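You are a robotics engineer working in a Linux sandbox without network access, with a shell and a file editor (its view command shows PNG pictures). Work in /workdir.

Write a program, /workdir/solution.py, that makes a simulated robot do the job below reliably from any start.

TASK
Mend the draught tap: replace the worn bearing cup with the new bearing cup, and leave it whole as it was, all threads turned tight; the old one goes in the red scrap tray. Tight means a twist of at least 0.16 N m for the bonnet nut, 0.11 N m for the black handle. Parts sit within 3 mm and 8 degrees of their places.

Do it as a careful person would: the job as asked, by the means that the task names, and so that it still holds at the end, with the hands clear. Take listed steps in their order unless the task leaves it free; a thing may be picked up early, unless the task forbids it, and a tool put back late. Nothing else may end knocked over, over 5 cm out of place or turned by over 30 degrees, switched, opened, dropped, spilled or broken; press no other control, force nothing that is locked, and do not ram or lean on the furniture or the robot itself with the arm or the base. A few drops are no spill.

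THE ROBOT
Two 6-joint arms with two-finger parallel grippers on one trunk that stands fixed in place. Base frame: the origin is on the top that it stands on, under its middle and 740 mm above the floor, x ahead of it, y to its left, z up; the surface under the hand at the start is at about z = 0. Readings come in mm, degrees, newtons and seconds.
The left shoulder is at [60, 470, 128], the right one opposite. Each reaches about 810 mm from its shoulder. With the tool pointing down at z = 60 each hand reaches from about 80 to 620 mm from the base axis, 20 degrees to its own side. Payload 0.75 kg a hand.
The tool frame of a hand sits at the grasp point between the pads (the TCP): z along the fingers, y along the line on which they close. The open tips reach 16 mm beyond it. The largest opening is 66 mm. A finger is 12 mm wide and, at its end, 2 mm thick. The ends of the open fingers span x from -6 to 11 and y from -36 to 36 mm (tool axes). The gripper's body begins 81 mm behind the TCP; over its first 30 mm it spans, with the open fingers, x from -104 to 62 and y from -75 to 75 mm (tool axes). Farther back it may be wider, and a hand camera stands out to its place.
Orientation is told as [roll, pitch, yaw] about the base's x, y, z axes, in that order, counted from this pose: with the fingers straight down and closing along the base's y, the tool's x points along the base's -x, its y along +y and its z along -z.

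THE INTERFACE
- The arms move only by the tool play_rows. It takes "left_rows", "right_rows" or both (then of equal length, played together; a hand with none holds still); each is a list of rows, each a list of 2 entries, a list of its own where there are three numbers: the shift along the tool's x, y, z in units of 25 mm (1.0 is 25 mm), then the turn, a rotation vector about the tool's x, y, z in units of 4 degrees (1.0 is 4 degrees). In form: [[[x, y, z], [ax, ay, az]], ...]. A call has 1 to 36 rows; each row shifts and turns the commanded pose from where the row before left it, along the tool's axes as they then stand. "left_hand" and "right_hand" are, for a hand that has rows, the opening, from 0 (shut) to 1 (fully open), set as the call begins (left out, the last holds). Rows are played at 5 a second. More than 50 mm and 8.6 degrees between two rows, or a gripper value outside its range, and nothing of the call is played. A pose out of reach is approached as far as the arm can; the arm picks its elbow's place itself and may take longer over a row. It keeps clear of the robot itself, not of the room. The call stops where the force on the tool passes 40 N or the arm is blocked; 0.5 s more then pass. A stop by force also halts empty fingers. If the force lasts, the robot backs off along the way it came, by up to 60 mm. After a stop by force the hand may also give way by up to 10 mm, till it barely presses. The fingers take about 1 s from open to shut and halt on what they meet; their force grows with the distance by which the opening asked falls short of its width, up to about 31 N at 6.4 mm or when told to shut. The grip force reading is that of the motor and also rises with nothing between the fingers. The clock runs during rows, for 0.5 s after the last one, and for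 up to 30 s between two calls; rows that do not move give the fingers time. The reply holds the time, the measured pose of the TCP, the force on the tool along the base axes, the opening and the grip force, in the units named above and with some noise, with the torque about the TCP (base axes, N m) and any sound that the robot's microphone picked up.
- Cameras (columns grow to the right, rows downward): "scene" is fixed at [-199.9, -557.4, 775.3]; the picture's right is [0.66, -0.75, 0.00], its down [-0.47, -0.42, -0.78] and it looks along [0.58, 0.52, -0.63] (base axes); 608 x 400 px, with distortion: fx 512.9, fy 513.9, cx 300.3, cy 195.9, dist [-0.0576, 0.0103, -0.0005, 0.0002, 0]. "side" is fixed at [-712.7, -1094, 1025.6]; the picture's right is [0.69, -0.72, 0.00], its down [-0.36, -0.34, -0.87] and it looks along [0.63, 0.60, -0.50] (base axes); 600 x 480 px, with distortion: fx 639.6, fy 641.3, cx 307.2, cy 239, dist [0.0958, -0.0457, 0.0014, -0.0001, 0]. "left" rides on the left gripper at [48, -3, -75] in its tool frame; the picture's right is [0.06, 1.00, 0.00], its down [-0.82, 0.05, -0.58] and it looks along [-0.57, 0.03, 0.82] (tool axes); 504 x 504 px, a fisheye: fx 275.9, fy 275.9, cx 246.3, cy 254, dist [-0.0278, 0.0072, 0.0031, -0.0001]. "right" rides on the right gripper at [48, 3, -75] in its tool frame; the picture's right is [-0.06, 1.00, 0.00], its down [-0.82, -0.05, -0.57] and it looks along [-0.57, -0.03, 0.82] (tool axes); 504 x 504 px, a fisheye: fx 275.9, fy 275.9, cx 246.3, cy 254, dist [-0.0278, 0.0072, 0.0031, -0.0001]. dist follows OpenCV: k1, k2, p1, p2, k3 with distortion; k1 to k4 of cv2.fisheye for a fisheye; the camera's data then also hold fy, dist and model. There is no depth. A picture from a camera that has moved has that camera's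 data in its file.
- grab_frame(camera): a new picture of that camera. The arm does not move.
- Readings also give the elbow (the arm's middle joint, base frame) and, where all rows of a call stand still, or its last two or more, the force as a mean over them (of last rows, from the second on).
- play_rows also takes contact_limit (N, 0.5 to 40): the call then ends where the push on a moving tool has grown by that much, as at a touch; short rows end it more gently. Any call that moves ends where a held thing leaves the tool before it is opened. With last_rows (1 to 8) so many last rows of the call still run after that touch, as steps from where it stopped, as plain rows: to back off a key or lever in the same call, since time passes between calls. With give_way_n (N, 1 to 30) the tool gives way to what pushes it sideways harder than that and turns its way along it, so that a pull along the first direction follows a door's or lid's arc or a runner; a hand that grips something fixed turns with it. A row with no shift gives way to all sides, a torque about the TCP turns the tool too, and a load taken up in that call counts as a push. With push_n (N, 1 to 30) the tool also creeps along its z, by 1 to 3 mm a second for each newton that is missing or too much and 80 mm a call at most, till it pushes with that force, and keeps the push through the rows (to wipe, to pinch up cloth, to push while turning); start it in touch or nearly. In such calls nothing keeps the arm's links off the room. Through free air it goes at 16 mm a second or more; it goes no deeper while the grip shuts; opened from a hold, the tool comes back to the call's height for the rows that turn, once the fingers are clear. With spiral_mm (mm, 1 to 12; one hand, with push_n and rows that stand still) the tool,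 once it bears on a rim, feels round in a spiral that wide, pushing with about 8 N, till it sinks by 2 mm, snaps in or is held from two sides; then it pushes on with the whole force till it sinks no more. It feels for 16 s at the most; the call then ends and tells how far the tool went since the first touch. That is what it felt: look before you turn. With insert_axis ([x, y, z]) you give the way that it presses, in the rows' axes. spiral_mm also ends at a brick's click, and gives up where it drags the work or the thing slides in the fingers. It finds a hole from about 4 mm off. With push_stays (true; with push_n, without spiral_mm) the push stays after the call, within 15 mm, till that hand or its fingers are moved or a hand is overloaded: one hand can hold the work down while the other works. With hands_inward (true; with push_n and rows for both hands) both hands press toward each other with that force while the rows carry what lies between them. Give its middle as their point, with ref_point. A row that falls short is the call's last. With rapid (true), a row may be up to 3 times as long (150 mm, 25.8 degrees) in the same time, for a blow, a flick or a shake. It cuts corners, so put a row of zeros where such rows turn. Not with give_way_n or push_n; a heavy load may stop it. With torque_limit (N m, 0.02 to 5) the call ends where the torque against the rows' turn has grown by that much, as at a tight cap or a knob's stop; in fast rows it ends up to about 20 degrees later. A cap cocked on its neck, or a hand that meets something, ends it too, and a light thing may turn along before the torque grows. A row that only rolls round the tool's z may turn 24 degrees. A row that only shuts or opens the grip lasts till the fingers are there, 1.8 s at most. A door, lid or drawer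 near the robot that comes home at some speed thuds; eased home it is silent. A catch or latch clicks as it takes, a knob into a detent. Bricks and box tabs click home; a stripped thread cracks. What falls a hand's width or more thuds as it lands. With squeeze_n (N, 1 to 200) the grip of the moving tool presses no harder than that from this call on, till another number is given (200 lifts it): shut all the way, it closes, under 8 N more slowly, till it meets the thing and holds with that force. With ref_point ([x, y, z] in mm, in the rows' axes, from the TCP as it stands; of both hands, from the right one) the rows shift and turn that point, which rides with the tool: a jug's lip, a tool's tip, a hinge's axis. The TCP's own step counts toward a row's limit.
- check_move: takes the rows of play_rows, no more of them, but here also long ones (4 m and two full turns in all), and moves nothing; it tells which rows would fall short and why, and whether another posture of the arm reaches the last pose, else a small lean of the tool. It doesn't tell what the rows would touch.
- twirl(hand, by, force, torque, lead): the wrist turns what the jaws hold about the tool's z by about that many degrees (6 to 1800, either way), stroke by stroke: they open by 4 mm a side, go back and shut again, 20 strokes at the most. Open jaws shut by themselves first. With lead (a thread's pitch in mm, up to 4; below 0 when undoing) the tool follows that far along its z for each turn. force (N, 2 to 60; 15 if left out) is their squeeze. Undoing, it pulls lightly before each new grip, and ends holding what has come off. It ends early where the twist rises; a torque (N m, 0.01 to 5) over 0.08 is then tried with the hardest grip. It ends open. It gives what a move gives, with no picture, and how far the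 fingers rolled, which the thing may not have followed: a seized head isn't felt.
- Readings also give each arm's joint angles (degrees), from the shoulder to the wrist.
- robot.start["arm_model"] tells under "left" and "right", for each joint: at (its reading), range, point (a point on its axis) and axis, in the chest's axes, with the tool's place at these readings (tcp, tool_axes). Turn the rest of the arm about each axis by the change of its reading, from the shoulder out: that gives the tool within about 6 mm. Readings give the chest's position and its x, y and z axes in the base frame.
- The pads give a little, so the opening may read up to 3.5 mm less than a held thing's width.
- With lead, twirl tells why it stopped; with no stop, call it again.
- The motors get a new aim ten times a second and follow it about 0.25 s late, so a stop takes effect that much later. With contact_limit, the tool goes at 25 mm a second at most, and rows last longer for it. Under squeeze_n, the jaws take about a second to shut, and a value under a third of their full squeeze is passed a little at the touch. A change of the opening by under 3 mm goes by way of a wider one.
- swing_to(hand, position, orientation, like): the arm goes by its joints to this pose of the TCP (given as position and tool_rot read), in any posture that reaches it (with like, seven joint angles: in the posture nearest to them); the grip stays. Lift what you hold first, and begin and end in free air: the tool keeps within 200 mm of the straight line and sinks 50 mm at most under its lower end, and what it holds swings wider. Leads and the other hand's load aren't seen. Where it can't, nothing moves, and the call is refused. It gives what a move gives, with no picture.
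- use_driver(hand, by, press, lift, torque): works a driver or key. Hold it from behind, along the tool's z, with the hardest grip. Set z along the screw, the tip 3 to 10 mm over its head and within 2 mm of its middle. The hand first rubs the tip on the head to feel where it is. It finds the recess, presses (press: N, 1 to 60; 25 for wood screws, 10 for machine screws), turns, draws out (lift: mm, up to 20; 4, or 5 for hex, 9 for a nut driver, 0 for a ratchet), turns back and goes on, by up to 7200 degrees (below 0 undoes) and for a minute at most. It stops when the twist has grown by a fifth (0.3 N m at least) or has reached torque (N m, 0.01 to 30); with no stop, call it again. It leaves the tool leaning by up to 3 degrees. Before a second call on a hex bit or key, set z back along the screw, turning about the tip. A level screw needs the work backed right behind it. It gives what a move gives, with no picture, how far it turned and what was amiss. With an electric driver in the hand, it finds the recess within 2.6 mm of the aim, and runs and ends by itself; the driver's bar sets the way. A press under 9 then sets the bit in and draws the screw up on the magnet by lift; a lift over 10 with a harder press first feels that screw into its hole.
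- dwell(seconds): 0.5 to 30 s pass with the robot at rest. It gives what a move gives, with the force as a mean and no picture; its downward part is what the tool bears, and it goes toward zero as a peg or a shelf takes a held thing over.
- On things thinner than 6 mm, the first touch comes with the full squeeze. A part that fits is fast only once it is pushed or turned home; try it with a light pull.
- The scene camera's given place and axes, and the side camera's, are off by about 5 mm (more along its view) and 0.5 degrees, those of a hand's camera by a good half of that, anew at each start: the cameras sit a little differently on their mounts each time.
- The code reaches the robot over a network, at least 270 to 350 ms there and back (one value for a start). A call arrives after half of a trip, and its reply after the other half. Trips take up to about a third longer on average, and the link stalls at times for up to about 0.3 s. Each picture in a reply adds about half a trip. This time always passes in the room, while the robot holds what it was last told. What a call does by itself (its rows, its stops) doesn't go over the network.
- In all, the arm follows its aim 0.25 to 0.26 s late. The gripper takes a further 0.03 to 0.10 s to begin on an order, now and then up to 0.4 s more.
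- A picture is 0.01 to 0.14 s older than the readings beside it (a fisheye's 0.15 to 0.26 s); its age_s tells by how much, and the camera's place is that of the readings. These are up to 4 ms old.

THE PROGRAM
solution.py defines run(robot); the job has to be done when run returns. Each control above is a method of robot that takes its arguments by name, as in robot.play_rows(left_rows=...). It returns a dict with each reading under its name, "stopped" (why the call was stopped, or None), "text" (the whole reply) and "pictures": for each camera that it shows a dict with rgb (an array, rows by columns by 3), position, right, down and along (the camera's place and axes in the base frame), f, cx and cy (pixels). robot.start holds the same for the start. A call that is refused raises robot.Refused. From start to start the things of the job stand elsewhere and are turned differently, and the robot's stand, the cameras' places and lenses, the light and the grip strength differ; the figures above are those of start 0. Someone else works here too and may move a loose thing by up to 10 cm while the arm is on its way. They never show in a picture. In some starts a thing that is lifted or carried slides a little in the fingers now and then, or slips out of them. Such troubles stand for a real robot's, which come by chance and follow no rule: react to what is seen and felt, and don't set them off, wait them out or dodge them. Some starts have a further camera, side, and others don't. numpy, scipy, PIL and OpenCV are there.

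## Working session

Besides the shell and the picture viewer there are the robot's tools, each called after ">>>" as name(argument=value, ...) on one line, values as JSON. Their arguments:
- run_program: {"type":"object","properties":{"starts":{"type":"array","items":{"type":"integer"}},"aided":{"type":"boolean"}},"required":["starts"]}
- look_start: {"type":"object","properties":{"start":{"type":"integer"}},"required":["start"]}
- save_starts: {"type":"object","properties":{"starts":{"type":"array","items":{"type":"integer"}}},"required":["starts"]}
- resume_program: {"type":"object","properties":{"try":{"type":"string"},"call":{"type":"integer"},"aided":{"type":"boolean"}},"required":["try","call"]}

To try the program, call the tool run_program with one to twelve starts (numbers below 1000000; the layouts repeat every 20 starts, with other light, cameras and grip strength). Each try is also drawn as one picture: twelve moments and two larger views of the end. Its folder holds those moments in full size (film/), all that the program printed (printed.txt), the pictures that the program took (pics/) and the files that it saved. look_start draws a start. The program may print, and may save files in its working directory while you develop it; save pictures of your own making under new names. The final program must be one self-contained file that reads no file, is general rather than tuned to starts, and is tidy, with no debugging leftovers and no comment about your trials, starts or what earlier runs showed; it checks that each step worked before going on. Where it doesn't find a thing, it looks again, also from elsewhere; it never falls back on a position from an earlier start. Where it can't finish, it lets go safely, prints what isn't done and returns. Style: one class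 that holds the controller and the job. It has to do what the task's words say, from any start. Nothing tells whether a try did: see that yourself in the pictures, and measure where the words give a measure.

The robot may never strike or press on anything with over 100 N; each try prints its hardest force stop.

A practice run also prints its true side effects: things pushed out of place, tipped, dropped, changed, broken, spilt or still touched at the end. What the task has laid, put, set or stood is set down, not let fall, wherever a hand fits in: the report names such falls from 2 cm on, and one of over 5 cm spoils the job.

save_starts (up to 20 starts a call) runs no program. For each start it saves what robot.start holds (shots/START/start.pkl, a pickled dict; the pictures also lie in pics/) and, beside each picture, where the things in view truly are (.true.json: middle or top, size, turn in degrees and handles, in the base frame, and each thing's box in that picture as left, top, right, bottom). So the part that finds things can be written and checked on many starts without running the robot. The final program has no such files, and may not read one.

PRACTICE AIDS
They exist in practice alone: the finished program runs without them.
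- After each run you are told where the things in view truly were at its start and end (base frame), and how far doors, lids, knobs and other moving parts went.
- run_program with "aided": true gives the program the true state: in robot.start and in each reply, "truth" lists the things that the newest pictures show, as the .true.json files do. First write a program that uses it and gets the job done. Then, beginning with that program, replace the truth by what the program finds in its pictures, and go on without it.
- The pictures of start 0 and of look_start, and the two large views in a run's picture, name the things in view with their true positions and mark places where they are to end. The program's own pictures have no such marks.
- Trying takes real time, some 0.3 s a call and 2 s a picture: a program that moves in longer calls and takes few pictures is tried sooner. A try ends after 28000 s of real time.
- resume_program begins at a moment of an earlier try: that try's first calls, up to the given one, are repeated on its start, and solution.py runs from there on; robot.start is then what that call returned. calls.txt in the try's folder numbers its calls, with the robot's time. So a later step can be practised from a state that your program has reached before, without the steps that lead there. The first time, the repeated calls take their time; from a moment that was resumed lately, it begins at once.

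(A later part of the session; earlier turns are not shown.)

View /workdir/dev/a.png

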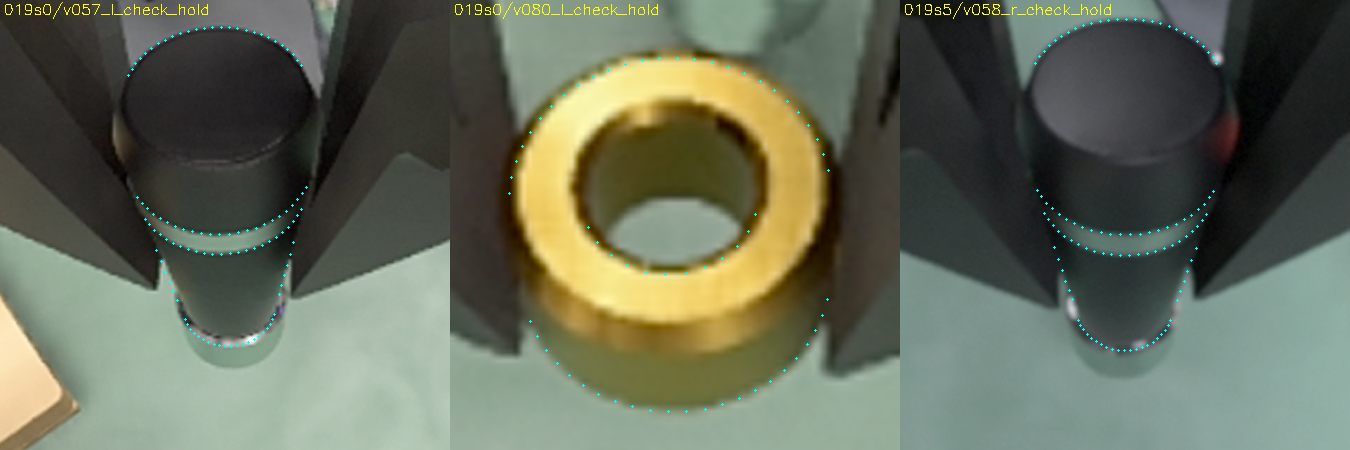

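>>> run_program(starts=[0,5], aided=true)

```text
start 0: the program ran to its end; ended at 620 s after 280 calls; force stops 0; side effects: tap cup worn was dropped, not set down; picture: runs/020_start0/film.png
truly, at the start (base frame, mm): new bearing cup middle [401.0, -24.0, 9.0], turned 54.0 degrees; brass collar middle [345.0, 70.0, 130.0], turned -90.0 degrees; bonnet nut middle [345.0, 70.0, 109.0], turned -90.0 degrees; black handle middle [345.0, 70.0, 174.0], turned -90.0 degrees; tap scrap top [208.0, -101.0, 4.0], turned 129.0 degrees; red scrap tray middle [208.0, -101.0, 14.0], turned 129.0 degrees; peg board middle [345.0, 320.0, 16.0], turned -90.0 degrees; leaflet middle [595.0, -271.0, 133.0], turned -100.0 degrees
truly, at the end (base frame, mm): ball lever middle [345.0, 70.0, 111.0], turned -90.0 degrees; new bearing cup middle [401.0, -24.0, 9.0], turned 54.0 degrees; friction washer middle [209.0, 38.0, 4.0], turned -162.0 degrees; brass collar middle [201.0, 114.0, 6.0], turned 60.0 degrees; bonnet nut middle [451.0, 180.0, 16.0], turned 9.0 degrees; black handle middle [242.0, 177.0, 38.0], turned -39.0 degrees; tap scrap top [208.0, -101.0, 4.0], turned 129.0 degrees; peg board middle [345.0, 320.0, 16.0], turned -90.0 degrees; red scrap tray middle [208.0, -101.0, 14.0], turned 129.0 degrees; leaflet middle [595.0, -271.0, 133.0], turned -100.0 degrees
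ce 31.0 hold [ 1.2  0.  15.6] crept [-0.4  0.8 -1.4]
  put_aside [142 t=311] left
    held friction washer sup 0.94 exp [ 1.2  0.  15.6] fit [ 3.4  0.2 15. ] tilt 3.3 true [ 3.3  0.2 16.1] tilt 2
  set_down [144 t=317] left [-135.  -30.    0.] -165
    lower n=4 [-137.6  -30.4   22.1] miss [ 0.1 -0.3  0.3  1.5  1.  -0.7] droop [-2.1 -1.3  3.3] drag [-0.1  2.9 -7. ] lean 3.0
    feel n=5 True [-136.6  -31.     7.7] -> [-135.7  -31.5    0.7] F [-0.2, -1.0, 4.9]
    find friction washer near [-135.7  -31.5    0. ] -> [-136.   -32.     0.2] true [-136.  -32.    0.]
scrap [156 t=335] worn bearing cup
  take_off [156 t=335] worn bearing cup
    lower n=5 [  0.   -2.  121.5] miss [ 0.2  0.1  0.  -0.7 -0.1 -2.8] droop [-0.6  0.4  5.3] drag [ 0.1  0.9 -6.4] lean 0.0
    grip worn bearing cup open 16.8 force 31.1 hold [ 1.9  0.  27.6] crept [-1.  -0.1 -1.7]
study [184 t=406] right
(45, 1.9) (50, 2.1) (51, 0.4) (44, 0.2) (48, 0.5) (40, 0.3) Trying again: the tray did not stay put.
recover [226 t=499] worn bearing cup
  ! [230 t=509.1] {'left_hand': 0.696969696969697} heard: thud
    lower n=5 [  0.   -2.  121.5] miss [ 0.1  0.2 -0.2 -0.4  0.  -0.4] droop [-1.5 -1.1  4.5] drag [-1.2  1.2 -7.5] lean 0.0
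Trying again: the worn bearing cup left the fingers.
recover [237 t=524] worn bearing cup
    lower n=4 [  0.   -2.  121.5] miss [ 0.   0.3  0.1 -0.2  0.1  0.1] droop [-0.4 -1.2  5.9] drag [-1.8  1.4 -9.5] lean 0.0
scrap [248 t=543] worn bearing cup
  pick_up [248 t=543] worn bearing cup
  close_in [277 t=606] worn bearing cup [-62. 142.   0.] None
    find worn bearing cup near [-62. 142.   0.] -> None true 
Traceback (most recent call last):
  File "solution.py", line 1524, in run
    try: s.mend()
         ~~~~~~^^
  File "solution.py", line 1394, in mend
    self.attempt(self.scrap, WORN_CUP)
    ~~~~~~~~~~~~^^^^^^^^^^^^^^^^^^^^^^
  File "solution.py", line 1382, in attempt
    return step(part)
  File "solution.py", line 1512, in g
    try: return f(self, *a, **k)
                ~^^^^^^^^^^^^^^^
  File "solution.py", line 1312, in scrap
    arm = self.take_off(part) if part in self.stack else self.pick_up(part)
                                                         ~~~~~~~~~~~~^^^^^^
  File "solution.py", line 1512, in g
    try: return f(self, *a, **k)
                ~^^^^^^^^^^^^^^^
  File "solution.py", line 1112, in pick_up
    raise Unfinished(f"the {part.name} was not found")
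<run_path>.Unfinished: the worn bearing cup was not found

end 280 619.5 cpu 59

start 5: the program ran to its end; ended at 697 s after 333 calls; force stops 0; side effects: tap cup worn is still touched; picture: runs/020_start5/film.png
truly, at the start (base frame, mm): new bearing cup middle [141.0, -136.0, 9.0], turned 158.0 degrees; brass collar middle [245.0, -30.0, 130.0], turned -90.0 degrees; bonnet nut middle [245.0, -30.0, 109.0], turned -90.0 degrees; black handle middle [245.0, -30.0, 174.0], turned -90.0 degrees; tap scrap top [275.0, -191.0, 4.0], turned 84.0 degrees; red scrap tray middle [275.0, -191.0, 14.0], turned 84.0 degrees; peg board middle [245.0, 220.0, 16.0], turned -90.0 degrees; leaflet middle [560.0, -202.0, 133.0], turned -88.0 degrees
truly, at the end (base frame, mm): ball lever middle [245.0, -30.0, 111.0], turned -90.0 degrees; new bearing cup middle [141.0, -136.0, 9.0], turned 158.0 degrees; friction washer middle [277.0, -313.0, 4.0], turned -134.0 degrees; brass collar middle [174.0, -227.0, 6.0], turned -15.0 degrees; bonnet nut middle [41.0, -197.0, 16.0], turned -63.0 degrees; black handle middle [116.0, -200.0, 38.0], turned -43.0 degrees; worn bearing cup middle [235.0, -234.0, 271.0], turned -170.0 degrees; tap scrap top [275.0, -191.0, 4.0], turned 84.0 degrees; red scrap tray middle [275.0, -191.0, 14.0], turned 84.0 degrees; peg board middle [245.0, 220.0, 16.0], turned -90.0 degrees; leaflet middle [560.0, -202.0, 133.0], turned -88.0 degrees
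, 6.1]
    find worn bearing cup near [-285.4 -174.6   -0. ] -> [-285.1 -174.3   -0.2] true [-285. -174.    0.]
scrap [271 t=574] worn bearing cup
  pick_up [271 t=574] worn bearing cup
  close_in [271 t=574] worn bearing cup [-285.1 -174.3   -0.2] None
    find worn bearing cup near [-285.1 -174.3   -0.2] -> [-285.2 -174.2   -0.1] true [-285. -174.    0.]
    lower n=4 [-287.  -173.2   26.4] miss [ 0.1 -0.1 -0.4 -0.  -0.4  0.3] droop [-3.3 -2.6  5. ] drag [ 1.2 -2.9 -4.7] lean 0.0
    find worn bearing cup near [-285.2 -174.2   -0.1] -> [-285.  -174.5   -0.5] true [-285. -174.    0.]
    grip worn bearing cup open 16.8 force 33.3 hold [ 3.1  0.  26.1] crept [-0.4 -0.2 -0.3]
    held worn bearing cup sup 0.95 exp [ 3.1  0.  26.1] fit [ 2.5 -0.2 27.7] tilt -0.5 true [ 3.7 -1.8 26.1] tilt 0
Trying again: the tray did not stay put.
recover [293 t=617] worn bearing cup
  put_aside [294 t=619] right
    held worn bearing cup sup 0.93 exp [ 2.5 -0.2 27.7] fit [ 2.4 -0.2 27.8] tilt -0.1 true [ 3.5 -1.4 25.8] tilt 0
  set_down [296 t=627] right [-285. -175.    0.] 150
    lower n=4 [-287.3 -173.7   34.8] miss [ 0.1 -0.1 -0.1 -0.7  0.5  0.6] droop [-3.  -2.6  3.8] drag [ 0.9 -3.6 -3.2] lean 0.6
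    feel n=6 True [-284.3 -175.5    6.4] -> [-284.4 -174.7   -1.6] F [-0.5, 0.4, 5.9]
    find worn bearing cup near [-284.4 -174.7   -0. ] -> [-284.8 -174.3   -0.2] true [-284. -174.    0.]
scrap [309 t=646] worn bearing cup
  pick_up [309 t=646] worn bearing cup
  close_in [309 t=646] worn bearing cup [-284.8 -174.3   -0.2] None
    find worn bearing cup near [-284.8 -174.3   -0.2] -> [-284.2 -174.4   -0.2] true [-284. -174.    0.]
    lower n=6 [-285.9 -173.4   26.3] miss [ 0.2 -0.   0.   0.2 -0.1 -0.6] droop [-3.5 -2.3  5.7] drag [ 1.2 -3.4 -4.1] lean 0.0
    find worn bearing cup near [-284.2 -174.4   -0.2] -> [-284.3 -174.7   -0.5] true [-284. -174.    0.]
    grip worn bearing cup open 16.6 force 33.4 hold [ 2.8  0.  26.4] crept [-0.4 -0.1 -0.5]
    held worn bearing cup sup 0.93 exp [ 2.8  0.  26.4] fit [ 2.2 -0.2 27.9] tilt -0.6 true [ 3.6 -1.6 25.9] tilt 0
Trying again: the tray did not stay put.
Traceback (most recent call last):
  File "solution.py", line 1524, in run
    try: s.mend()
         ~~~~~~^^
  File "solution.py", line 1394, in mend
    self.attempt(self.scrap, WORN_CUP)
    ~~~~~~~~~~~~^^^^^^^^^^^^^^^^^^^^^^
  File "solution.py", line 1386, in attempt
    raise Unfinished(trouble)
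<run_path>.Unfinished: the tray did not stay put

end 333 696.7 cpu 71
```

```bash
cd /workdir/runs; cut -c1-210 020_start0/printed.txt | sed -n '1,48p'; echo; sed -n '225,232p' 020_start0/calls.txt | cut -c1-200; ls 020_start0/v1[6-9]*.png 020_start0/v2[0-3]*.png 020_start5/v1[6-9]*.png | xargs -n1 basename | tr '\n' ' '
```

```text
orient [0 t=0] left
orient [7 t=11] right
study [15 t=34] left
(46, 2.0) (45, 2.9) (55, 4.2) (49, 0.1) (41, 1.1) (43, 0.1) strip [27 t=56] black handle
  take_off [27 t=56] black handle
    grip black handle open 21.1 force 31.0 hold [ 0.6  0.  49.9] crept [ 0.2 -0.5  0.1]
    stroke [ -0.1   0.2 188.3] Tz -0.09 open 21.1
    stroke [ -0.1  -0.1 190.2] Tz -0.08 open 20.9
    stroke [  0.   -0.3 192. ] Tz -0.1 open 21.3
    stroke [ -0.3  -0.1 194.6] Tz -0.11 open 21.4
    stroke [ -1.    0.3 195.6] Tz -0.06 open 21.2
  put_aside [55 t=123] left
    held black handle sup 0.78 exp [ 0.6  0.  49.9] fit [ 2.4 -0.4 52.3] tilt 3.0 true [-0.9 -0.6 51.6] tilt 1
  set_down [57 t=131] left [-105.  110.    0.] -45
    lower n=4 [-105.5  109.9   59.3] miss [ 0.5  0.2  0.  -0.3 -0.  -1.4] droop [-0.3 -0.8  1.8] drag [-1.9  2.3 -4.3] lean 3.0
    feel n=6 True [-104.5  109.5    8.4] -> [-102.4  107.5   -0.2] F [1.5, -0.4, 4.2]
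    find black handle near [-102.4  107.5   -0. ] -> [-104.1  108.3    0.1] true [-103.  107.    0.]
strip [70 t=149] brass collar
  take_off [70 t=149] brass collar
    lower n=5 [  0.   -2.  142.5] miss [-0.   0.1 -0.1  0.2 -0.1 -1.4] droop [0.  0.9 4.2] drag [-0.7  0.7 -2.9] lean 0.0
    grip brass collar open 19.5 force 30.5 hold [ 1.6  0.  19.7] crept [ 0.1  0.3 -0.2]
  put_aside [79 t=171] left
    held brass collar sup 0.96 exp [ 1.6  0.  19.7] fit [ 2.8  0.3 18.9] tilt -1.5 true [ 1.7 -1.3 19. ] tilt 1
  set_down [81 t=180] left [-145.   45.    0.] 60
    lower n=4 [-143.1   47.8   25.8] miss [ 0.4  0.2  0.2  0.3  0.2 -1.2] droop [-0.5 -1.   2.3] drag [-1.1  3.5 -5.8] lean 1.6
    feel n=6 True [-145.3   44.7    8.2] -> [-145.2   44.    -0.3] F [-0.7, -0.1, 5.1]
    find brass collar near [-145.2   44.    -0. ] -> [-145.6   43.5   -0.1] true [-144.   44.    0.]
strip [94 t=199] bonnet nut
  take_off [94 t=199] bonnet nut
    lower n=5 [  0.   0. 117.] miss [ 0.3  0.1  0.   0.1  0.3 -1.7] droop [ 0.3 -0.1  4.5] drag [ 0.1  2.6 -7.6] lean 0.0
    grip bonnet nut open 32.9 force 30.5 hold [-0.5  0.  24. ] crept [-0.7  0.9 -1.8]
    stroke [ -0.5  -0.2 116.2] Tz -0.1 open 32.7
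    stroke [ -0.8   0.3 116.2] Tz -0.09 open 33.3
    stroke [ -0.9   1.5 117.2] Tz -0.09 open 33.1
    stroke [ -0.7   1.4 117.6] Tz -0.05 open 33.4
  put_aside [120 t=266] left
    held bonnet nut sup 0.76 exp [-0.5  0.  24. ] fit [ 0.8  0.4 18.9] tilt 0.4 true [ 0.4 -0.5 20.2] tilt 2
  set_down [122 t=273] left [105. 110.   0.] -30
    lower n=4 [105.4 109.4  25.9] miss [ 0.1  0.3 -0.2 -1.4 -1.5 -0.3] droop [0.4 0.2 4.3] drag [-3.   1.2 -7.7] lean 0.6
    feel n=5 True [106.6 111.4   7.3] -> [106.5 111.1   1. ] F [2.0, 1.0, 5.4]
    find bonnet nut near [106.5 111.1   0. ] -> [106.6 111.1   0.2] true [106. 110.   0.]
strip [134 t=291] friction washer
  take_off [134 t=291] friction washer
    lower n=4 [  0.  -2. 129.] miss [-0.1  0.   0.1  0.3  0.   0. ] droop [-0.4 -0.6  5.9] drag [-2.5  0.6 -9.3] lean 0.0
    grip friction washer open 21.0 force 31.0 hold [ 1.2  0.  15.6] crept [-0.4  0.8 -1.4]
  put_aside [142 t=311] left
    held friction washer sup 0.94 exp [ 1.2  0.  15.6] fit [ 3.4  0.2 15. ] tilt 3.3 true [ 3.3  0.2 16.1] tilt 2
  set_down [144 t=317] left [-135.  -30.    0.] -165

225 499.1 s play_rows
226 499.4 s grab_frame
227 500.9 s play_rows
228 502.0 s play_rows
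229 504.1 s play_rows
230 509.1 s play_rows
231 509.4 s grab_frame
232 514.4 s play_rows
v167_l_scrap.png v169_l_scrap.png v171_l_find_tray.png v173_l_find_tray.png v175_l_find_tray.png v177_l_find_tray.png v179_l_find_tray.png v181_l_find_tray.png v183_l_find_tray.png v186_r_study.png v188_r_study.png v190_r_study.png v192_r_study.png v194_r_study.png v196_r_study.png v198_r_find_tray.png v201_l_scrap.png v203_l_scrap.png v205_l_find_tray.png v207_l_find_tray.png v209_l_find_tray.png v211_l_find_tray.png v213_l_find_tray.png v215_l_find_tray.png v217_l_find_tray.png v220_r_find_tray.png v222_r_find_tray.png v224_r_find_tray.png v226_r_find_tray.png v231_l_reach_round.png v168_r_scrap.png v170_r_scrap.png v172_r_find_tray.png v174_r_scrap.png v176_r_scrap.png v178_r_find_tray.png v181_r_check_hold.png v194_r_set_down.png v196_r_close_in.png 
```

```bash
cd /workdir && ls && wc -l src/*.py dev/*.py && cat src/00_head.py src/10_geom.py
```

```text
dev
pics
runs
shots
solution.py
src
start0
    77 src/00_head.py
   236 src/10_geom.py
   249 src/20_cam.py
   141 src/25_parts.py
   278 src/30_arm.py
   421 src/40_job.py
    69 dev/ba1.py
    36 dev/base.py
    49 dev/cal1.py
    76 dev/cal2.py
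    40 dev/core.py
    21 dev/e1.py
    15 dev/ed.py
    18 dev/f1.py
    13 dev/f2.py
    51 dev/f3.py
    15 dev/g1.py
   124 dev/hooks.py
    29 dev/kin.py
     2 dev/lay.py
    19 dev/mos.py
     9 dev/o1.py
    15 dev/q1.py
     9 dev/q2.py
    17 dev/q3.py
    20 dev/q4.py
    37 dev/q5.py
     7 dev/q6.py
    13 dev/q7.py
    15 dev/q8.py
    26 dev/t1.py
    19 dev/t2.py
    40 dev/t3.py
    65 dev/vis.py
    12 dev/x1.py
    60 dev/x2.py
  2343 total
"""Replace the bearing cup of the draught tap.

All lengths are in mm. Work is planned in the bench frame: its origin is on the table under the
lever, x runs from the spout to the back plate, z is up. Each arm keeps a Kalman estimate of its
own errors (joint offsets, sag, camera mount, place of the bench) from pictures of the tap's plate.
"""
import itertools
from collections import namedtuple
from types import SimpleNamespace

import cv2
import numpy as np
from scipy import ndimage
from scipy.spatial.transform import Rotation

HANDS = ("left", "right")
JOINTS = [0, 1, 3, 4, 5, 6]
UP = np.array([0.0, 0.0, 1.0])
FINGERS_DOWN = np.diag([-1.0, 1.0, -1.0])
FULL_OPENING = 66.0
TIP = 16.4          # from the TCP to the fingertips
WRIST = 199.7       # from the TCP back to the wrist's centre
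REACH = 596.0       # from the shoulder to the wrist's centre, with the elbow still bent
ROLL_END = 165.0    # degrees that the wrist may roll either way

# An arm's errors: joint offsets, camera mount, sag per N m, and the base's place on the bench.
OFFSETS, MOUNT, SAG, BASE = slice(0, 6), slice(6, 12), slice(12, 16), slice(16, 22)
ERROR_SPREAD = np.r_[np.radians([1, 1, 1, 2.5, 2.5, 4]), np.radians([0.45] * 3), 2.5, 2.5, 4,
                     np.radians([0.2, 0.2, 0.4, 0.4]), np.radians([0.3, 0.3, 4]), 30, 30, 5]
PLAY_SPREAD = np.r_[np.radians([0.08] * 3), 0.35, 0.35, 0.35]

# The tap and its stand.
PLATE = (-55.3, 75.3, -55.3, 55.3, 5.7)
SCREWS = np.array([[-44.3, -44, 5.7], [-44.3, 44, 5.7], [62.7, 44, 5.7], [62.7, -44, 5.7]])
LEVER_TOP = 150.0
PITCH = 1.5

# Tints are bounds on red / green, blue / green and green, with the table's colour as 1.
WHITE = ((1.05, 1.75), (0.95, 1.6), (0.8, 9))
RED = ((2.4, 99), (0.85, 9), (0, 9))

# A part's heights count from its foot. seat: the foot's height in the whole tap. grip: the TCP's height.
# rims: radius, height, bearing from the camera and half width of the arcs that show as edges; width 0 is both flanks.
# thread: degrees that it surely turns freely, N m to tighten it by, and the height at which its bore begins.
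Thread = namedtuple("Thread", "run twist mouth")
Part = namedtuple("Part", "name radius height bore seat grip rims tint thread", defaults=[None])
CUP_RIMS = ((9, 16.2, 180, 85), (5.3, 17, 0, 70), (8.9, 0.3, 0, 80))
NEW_CUP = Part("new bearing cup", 9, 17, 5.3, 95, 26.5, CUP_RIMS, WHITE)
WORN_CUP = Part("worn bearing cup", 9, 17, 5.3, 95, 26.5, CUP_RIMS, ((1.5, 2.7), (0.35, 0.95), (0.1, 9)))
WASHER = Part("friction washer", 11, 7, 6, 112, 17, ((10.8, 6.3, 180, 85), (5.85, 7, 0, 70), (10.7, 0, 0, 80)), RED)
NUT = Part("bonnet nut", 17, 30, 6.5, 93, 24, ((14.6, 29.7, 0, 180), (6.5, 29.8, 0, 180)),
           ((1.1, 1.7), (1.05, 2), (0.08, 9)), Thread(960, 0.23, 26))
COLLAR = Part("brass collar", 10, 12, 5.5, 124, 18.5, ((9.6, 10.9, 180, 85), (5.25, 11, 0, 70), (10.1, 0.8, 0, 80)),
              ((1.1, 2.7), (0, 0.85), (0.1, 9)))
HANDLE = Part("black handle", 13, 75, 0, 137, 50,
              ((10.8, 75, 180, 75), (12.4, 62.3, 0, 60), (12.1, 56.9, 0, 60), (9.2, 15.7, 0, 70))
              + tuple((8.1 + 0.07 * z, z, 90, 0) for z in range(22, 44, 4)),
              ((1.1, 2), (1.0, 2), (0, 1)), Thread(1260, 0.16, 0))
LEVER = Part("lever", 4.75, LEVER_TOP, 0, 0, 0,
             ((3.7, 150, 0, 180),) + tuple((4.75, z, 90, 0) for z in range(138, 148)), None)

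# Places to look round from, in the base frame: x, y toward the arm's own side, z and yaw.
LOOKOUTS = ((250, 230, 290, -10), (270, 170, 290, -60), (270, 150, 290, -120),
            (330, 330, 290, -25), (200, 90, 280, -15), (400, 200, 280, -100), (300, 330, 290, -165))

# The chart of the table.
CELL = 5.0
CHART = np.stack(np.meshgrid(np.arange(-400, 450, CELL), np.arange(-600, 600, CELL), [0.0], indexing="ij"), -1)[:, :, 0]


class Mishap(Exception):
    """A step went wrong and may be tried again."""


class Unfinished(Exception):
    """The job cannot go on."""


# ---------------------------------------------------------------- geometry

def rotation(vector):
    return cv2.Rodrigues(np.asarray(vector, float))[0]


def rotvec(matrix):
    return Rotation.from_matrix(matrix).as_rotvec()


def frame(axes=np.eye(3), origin=(0, 0, 0)):
    pose = np.eye(4)
    pose[:3, :3], pose[:3, 3] = axes, origin
    return pose


def nudged(pose, change):
    """The pose turned about its origin by change[:3] and shifted by change[3:], in outer axes."""
    return frame(rotation(change[:3]) @ pose[:3, :3], pose[:3, 3] + change[3:])


def shifted(pose, shift):
    return frame(pose[:3, :3], pose[:3, 3] + shift)


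def difference(pose, other):
    """The change that nudges other onto pose."""
    return np.r_[rotvec(pose[:3, :3] @ other[:3, :3].T), pose[:3, 3] - other[:3, 3]]


def apply(pose, points):
    return np.asarray(points, float) @ pose[:3, :3].T + pose[:3, 3]


def unit(vectors):
    return vectors / (np.linalg.norm(vectors, axis=-1, keepdims=True) + 1e-12)


def level_distance(points, other):
    return np.linalg.norm((np.asarray(points, float) - other)[..., :2], axis=-1)


def shortfall(value, wanted):
    return np.maximum(0, wanted - value)


def square_up(matrix):
    u, _, v = np.linalg.svd(np.asarray(matrix, float))
    return u @ v


def upright(point, yaw):
    """A tool pose with the fingers straight down."""
    return frame(rotation(UP * np.radians(yaw)) @ FINGERS_DOWN, point)


def jacobian(function, x, steps):
    base = function(x)
    return np.stack([(function(x + step) - base) / step.sum() for step in np.diag(steps)], -1)


def robust_fit(residuals, x, steps, mean, information, scale, rounds=5):
    """Gauss-Newton with Cauchy weights and a Gaussian prior; gives the estimate and its covariance."""
    for _ in range(rounds):
        r, slope = residuals(x), jacobian(residuals, x, steps)
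        weighted = slope.T / (1 + (r / scale) ** 2)
        covariance = np.linalg.inv(weighted @ slope + information)
        x = x - covariance @ (weighted @ r + information @ (x - mean))
    return x, covariance


def rectangle(x0, x1, y0, y1, z, spacing):
    """Points on a level rectangle's sides, clear of its corners, with their outward normals."""
    points, normals = [], []
    corners = np.array([[x0, y0, z], [x1, y0, z], [x1, y1, z], [x0, y1, z], [x0, y0, z]], float)
    for a, b in zip(corners, corners[1:]):
        length, along = np.linalg.norm(b - a), unit(b - a)
        for s in np.linspace(4, length - 4, int(length / spacing)):
            points.append(a + s * along)
            normals.append(np.cross(along, UP))
    return np.array(points), np.array(normals)


# ---------------------------------------------------------------- arm model

def make_arm(start, hand):
    model, chest = start["arm_model"][hand], np.array(start["chest position"], float)
    side = 1 if hand == "left" else -1
    camera_axes = [[0.0599 * side, -0.8167, -0.574], [0.9982, 0.0491 * side, 0.0344 * side], [0, -0.575, 0.8181]]
    return SimpleNamespace(
        name=hand, side=side,
        zero=np.radians(np.array(model["at"])[JOINTS]),
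        limits=np.radians(np.array(model["range"])[JOINTS]),
        points=np.array(model["point"])[JOINTS] + chest,
        axes=unit(np.array(model["axis"])[JOINTS]),
        home=frame(square_up(np.transpose(model["tool_axes"])), np.array(model["tcp"]) + chest),
        camera=frame(square_up(camera_axes), [47.7, -3.0 * side, -75.4]),
        bench=np.eye(4), errors=np.zeros(len(ERROR_SPREAD)), covariance=np.diag(ERROR_SPREAD ** 2),
        joints=np.radians(np.array(start[hand + "_joint angles"])[JOINTS]),
        droop=np.zeros(6), drag=np.zeros(6), part=None, hold=None, oriented=False, studied=False, parked=False)


def forward(arm, joints):
    """The tool pose at these joint angles, and a point and the axis of each joint."""
    pose, points, axes = np.eye(4), [], []
    for point, axis, angle in zip(arm.points, arm.axes, joints - arm.zero):
        points.append(apply(pose, point))
        axes.append(pose[:3, :3] @ axis)
        turn = rotation(axis * angle)
        pose = pose @ frame(turn, point - turn @ point)
    return pose @ arm.home, np.array(points), np.array(axes)


def inverse(arm, pose, guess):
    """The joint angles near guess that reach the pose, or None."""
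    joints = np.array(guess, float)
    for _ in range(40):
        reached, points, axes = forward(arm, joints)
        miss = difference(pose, reached)
        if np.abs(miss[:3]).max() < 1e-6 and np.abs(miss[3:]).max() < 1e-3:
            return joints
        slope = np.vstack([axes.T, np.cross(axes, reached[:3, 3] - points).T])
        step = np.linalg.lstsq(slope, miss, rcond=None)[0]
        joints += step / max(1, np.abs(step).max() / 0.3)
    return None


def joint_errors(arm, joints, errors):
    """How far the true joint angles lie from the read ones: fixed offsets plus sag under weight."""
    pose, points, axes = forward(arm, joints)
    centres = np.array([points[1] + points[2], points[2] + points[4], points[4] + pose[:3, 3]]) / 2
    weights = np.outer([-0.008, -0.007, -0.010], UP)
    loads = [np.cross(centres[k:] - points[j], weights[k:]).sum(0) @ axes[j]
             for j, k in ((1, 0), (2, 1), (3, 2), (4, 2))]
    return errors[OFFSETS] + np.r_[0, errors[SAG] * loads, 0]


def base_pose(arm, errors):
    return frame(rotation(errors[BASE][:3]), errors[BASE][3:]) @ arm.bench


def true_tool(arm, joints, errors):
    return base_pose(arm, errors) @ forward(arm, joints + joint_errors(arm, joints, errors))[0]


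def true_camera(arm, joints, errors):
    return true_tool(arm, joints, errors) @ nudged(arm.camera, errors[MOUNT])


def joints_for(arm, pose, guess):
    """The joint readings at which the tool truly has this bench pose, or None."""
    joints = inverse(arm, np.linalg.inv(base_pose(arm, arm.errors)) @ pose, guess)
    return None if joints is None else joints - joint_errors(arm, joints, arm.errors)


def learn(arm, slope, prior, change, posterior):
    """Fold a fit of some quantities that depend on the errors into the arm's estimate."""
    gain = arm.covariance @ slope.T @ np.linalg.inv(prior)
    arm.errors = arm.errors + gain @ change
    covariance = arm.covariance - gain @ (prior - posterior) @ gain.T
    arm.covariance = (covariance + covariance.T) / 2


# ---------------------------------------------------------------- reach and paths

def shoulder(arm):
    return apply(base_pose(arm, arm.errors), arm.points[1])


def lean_of(pose):
    return np.degrees(np.arccos(min(1, abs(pose[2, 2]))))


def within_reach(arm, pose, pivot=None):
    """The pose, leaned outward about a point (or the TCP) no more than the arm needs to reach it."""
    pivot, root = pose[:3, 3] if pivot is None else pivot, shoulder(arm)
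    axis = unit(np.cross(pivot - root, UP))
    for lean in np.radians(np.arange(0, 50, 0.5)):
        turn = rotation(axis * lean)
        leaned = frame(turn, pivot - turn @ pivot) @ pose
        if np.linalg.norm(apply(leaned, [0, 0, -WRIST]) - root) <= REACH:
            break
    return leaned


def posture(arm, pose):
    """The joint readings, elbow up and within their ranges, at which the tool has this bench pose, or None."""
    local = np.linalg.inv(base_pose(arm, arm.errors)) @ pose
    x, y, _ = apply(local, [0, 0, -WRIST]) - arm.points[1]
    guess = np.r_[-arm.side * np.arctan2(y, x), np.radians([10, 70, 0, 100, 0])]
    unrolled, _, axes = forward(arm, guess)
    guess[5] = np.arctan2(np.cross(unrolled[:3, 1], local[:3, 1]) @ axes[5], unrolled[:3, 1] @ local[:3, 1])
    joints = joints_for(arm, pose, guess)
    if joints is None:
        return None
    joints = (joints + np.pi) % (2 * np.pi) - np.pi
    inside = (joints > arm.limits[:, 0] + 0.06) & (joints < arm.limits[:, 1] - 0.06)
    return joints if inside.all() else None


def rows_needed(start, end, pace):
    change = difference(end, start)
    return max(np.linalg.norm(change[3:]) / pace, np.degrees(np.linalg.norm(change[:3])) / 8)


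def line(start, end, pace):
    """Poses from just after start to end, pace mm and 8 degrees apart at most."""
    count = int(np.ceil(max(1, rows_needed(start, end, pace))))
    return [nudged(start, difference(end, start) * (k + 1) / count) for k in range(count)]


def joint_line(arm, start, end, pace):
    """Joint angles from just after start to end, between which the tool goes pace mm and 8 degrees at most."""
    poses = [forward(arm, joints)[0] for joints in np.linspace(start, end, 7)]
    count = int(np.ceil(max(1, 6.3 * max(rows_needed(a, b, pace) for a, b in zip(poses, poses[1:])))))
    return list(np.linspace(start, end, count + 1)[1:])


def shrinking_spiral(arm, aim, rows=14):
    """Aims that shake the joints' friction out, so that the tool comes to rest close to the aim."""
    outward = unit((aim[:3, 3] - arm.points[1]) * [1, 1, 0])
    across = 5 * np.cross(UP, outward) + 8 * UP
    return [shifted(aim, (6 * outward * np.cos(k * np.pi / 2) + across * np.sin(k * np.pi / 2)) * (1 - k / rows))
            for k in range(rows + 1)]


def gripper_points(opening):
    """Points on the fingers and the gripper's body, in the tool's frame."""
    points = [[x, y, -81] for x in np.linspace(-104, 62, 9) for y in np.linspace(-75, 75, 8)]
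    points += [[x, y, -62] for x in (48, 72) for y in (-18, 18)]
    for share, side, (front, outer) in itertools.product(np.linspace(0, 1, 6), (-1, 1), np.ndindex(2, 2)):
        x = 11 + 20 * share if front else -6 - 14 * share
        points.append([x, side * (opening / 2 + outer * (3 + 39 * share ** 1.5)), TIP - 97 * share])
    return np.array(points, float)
```

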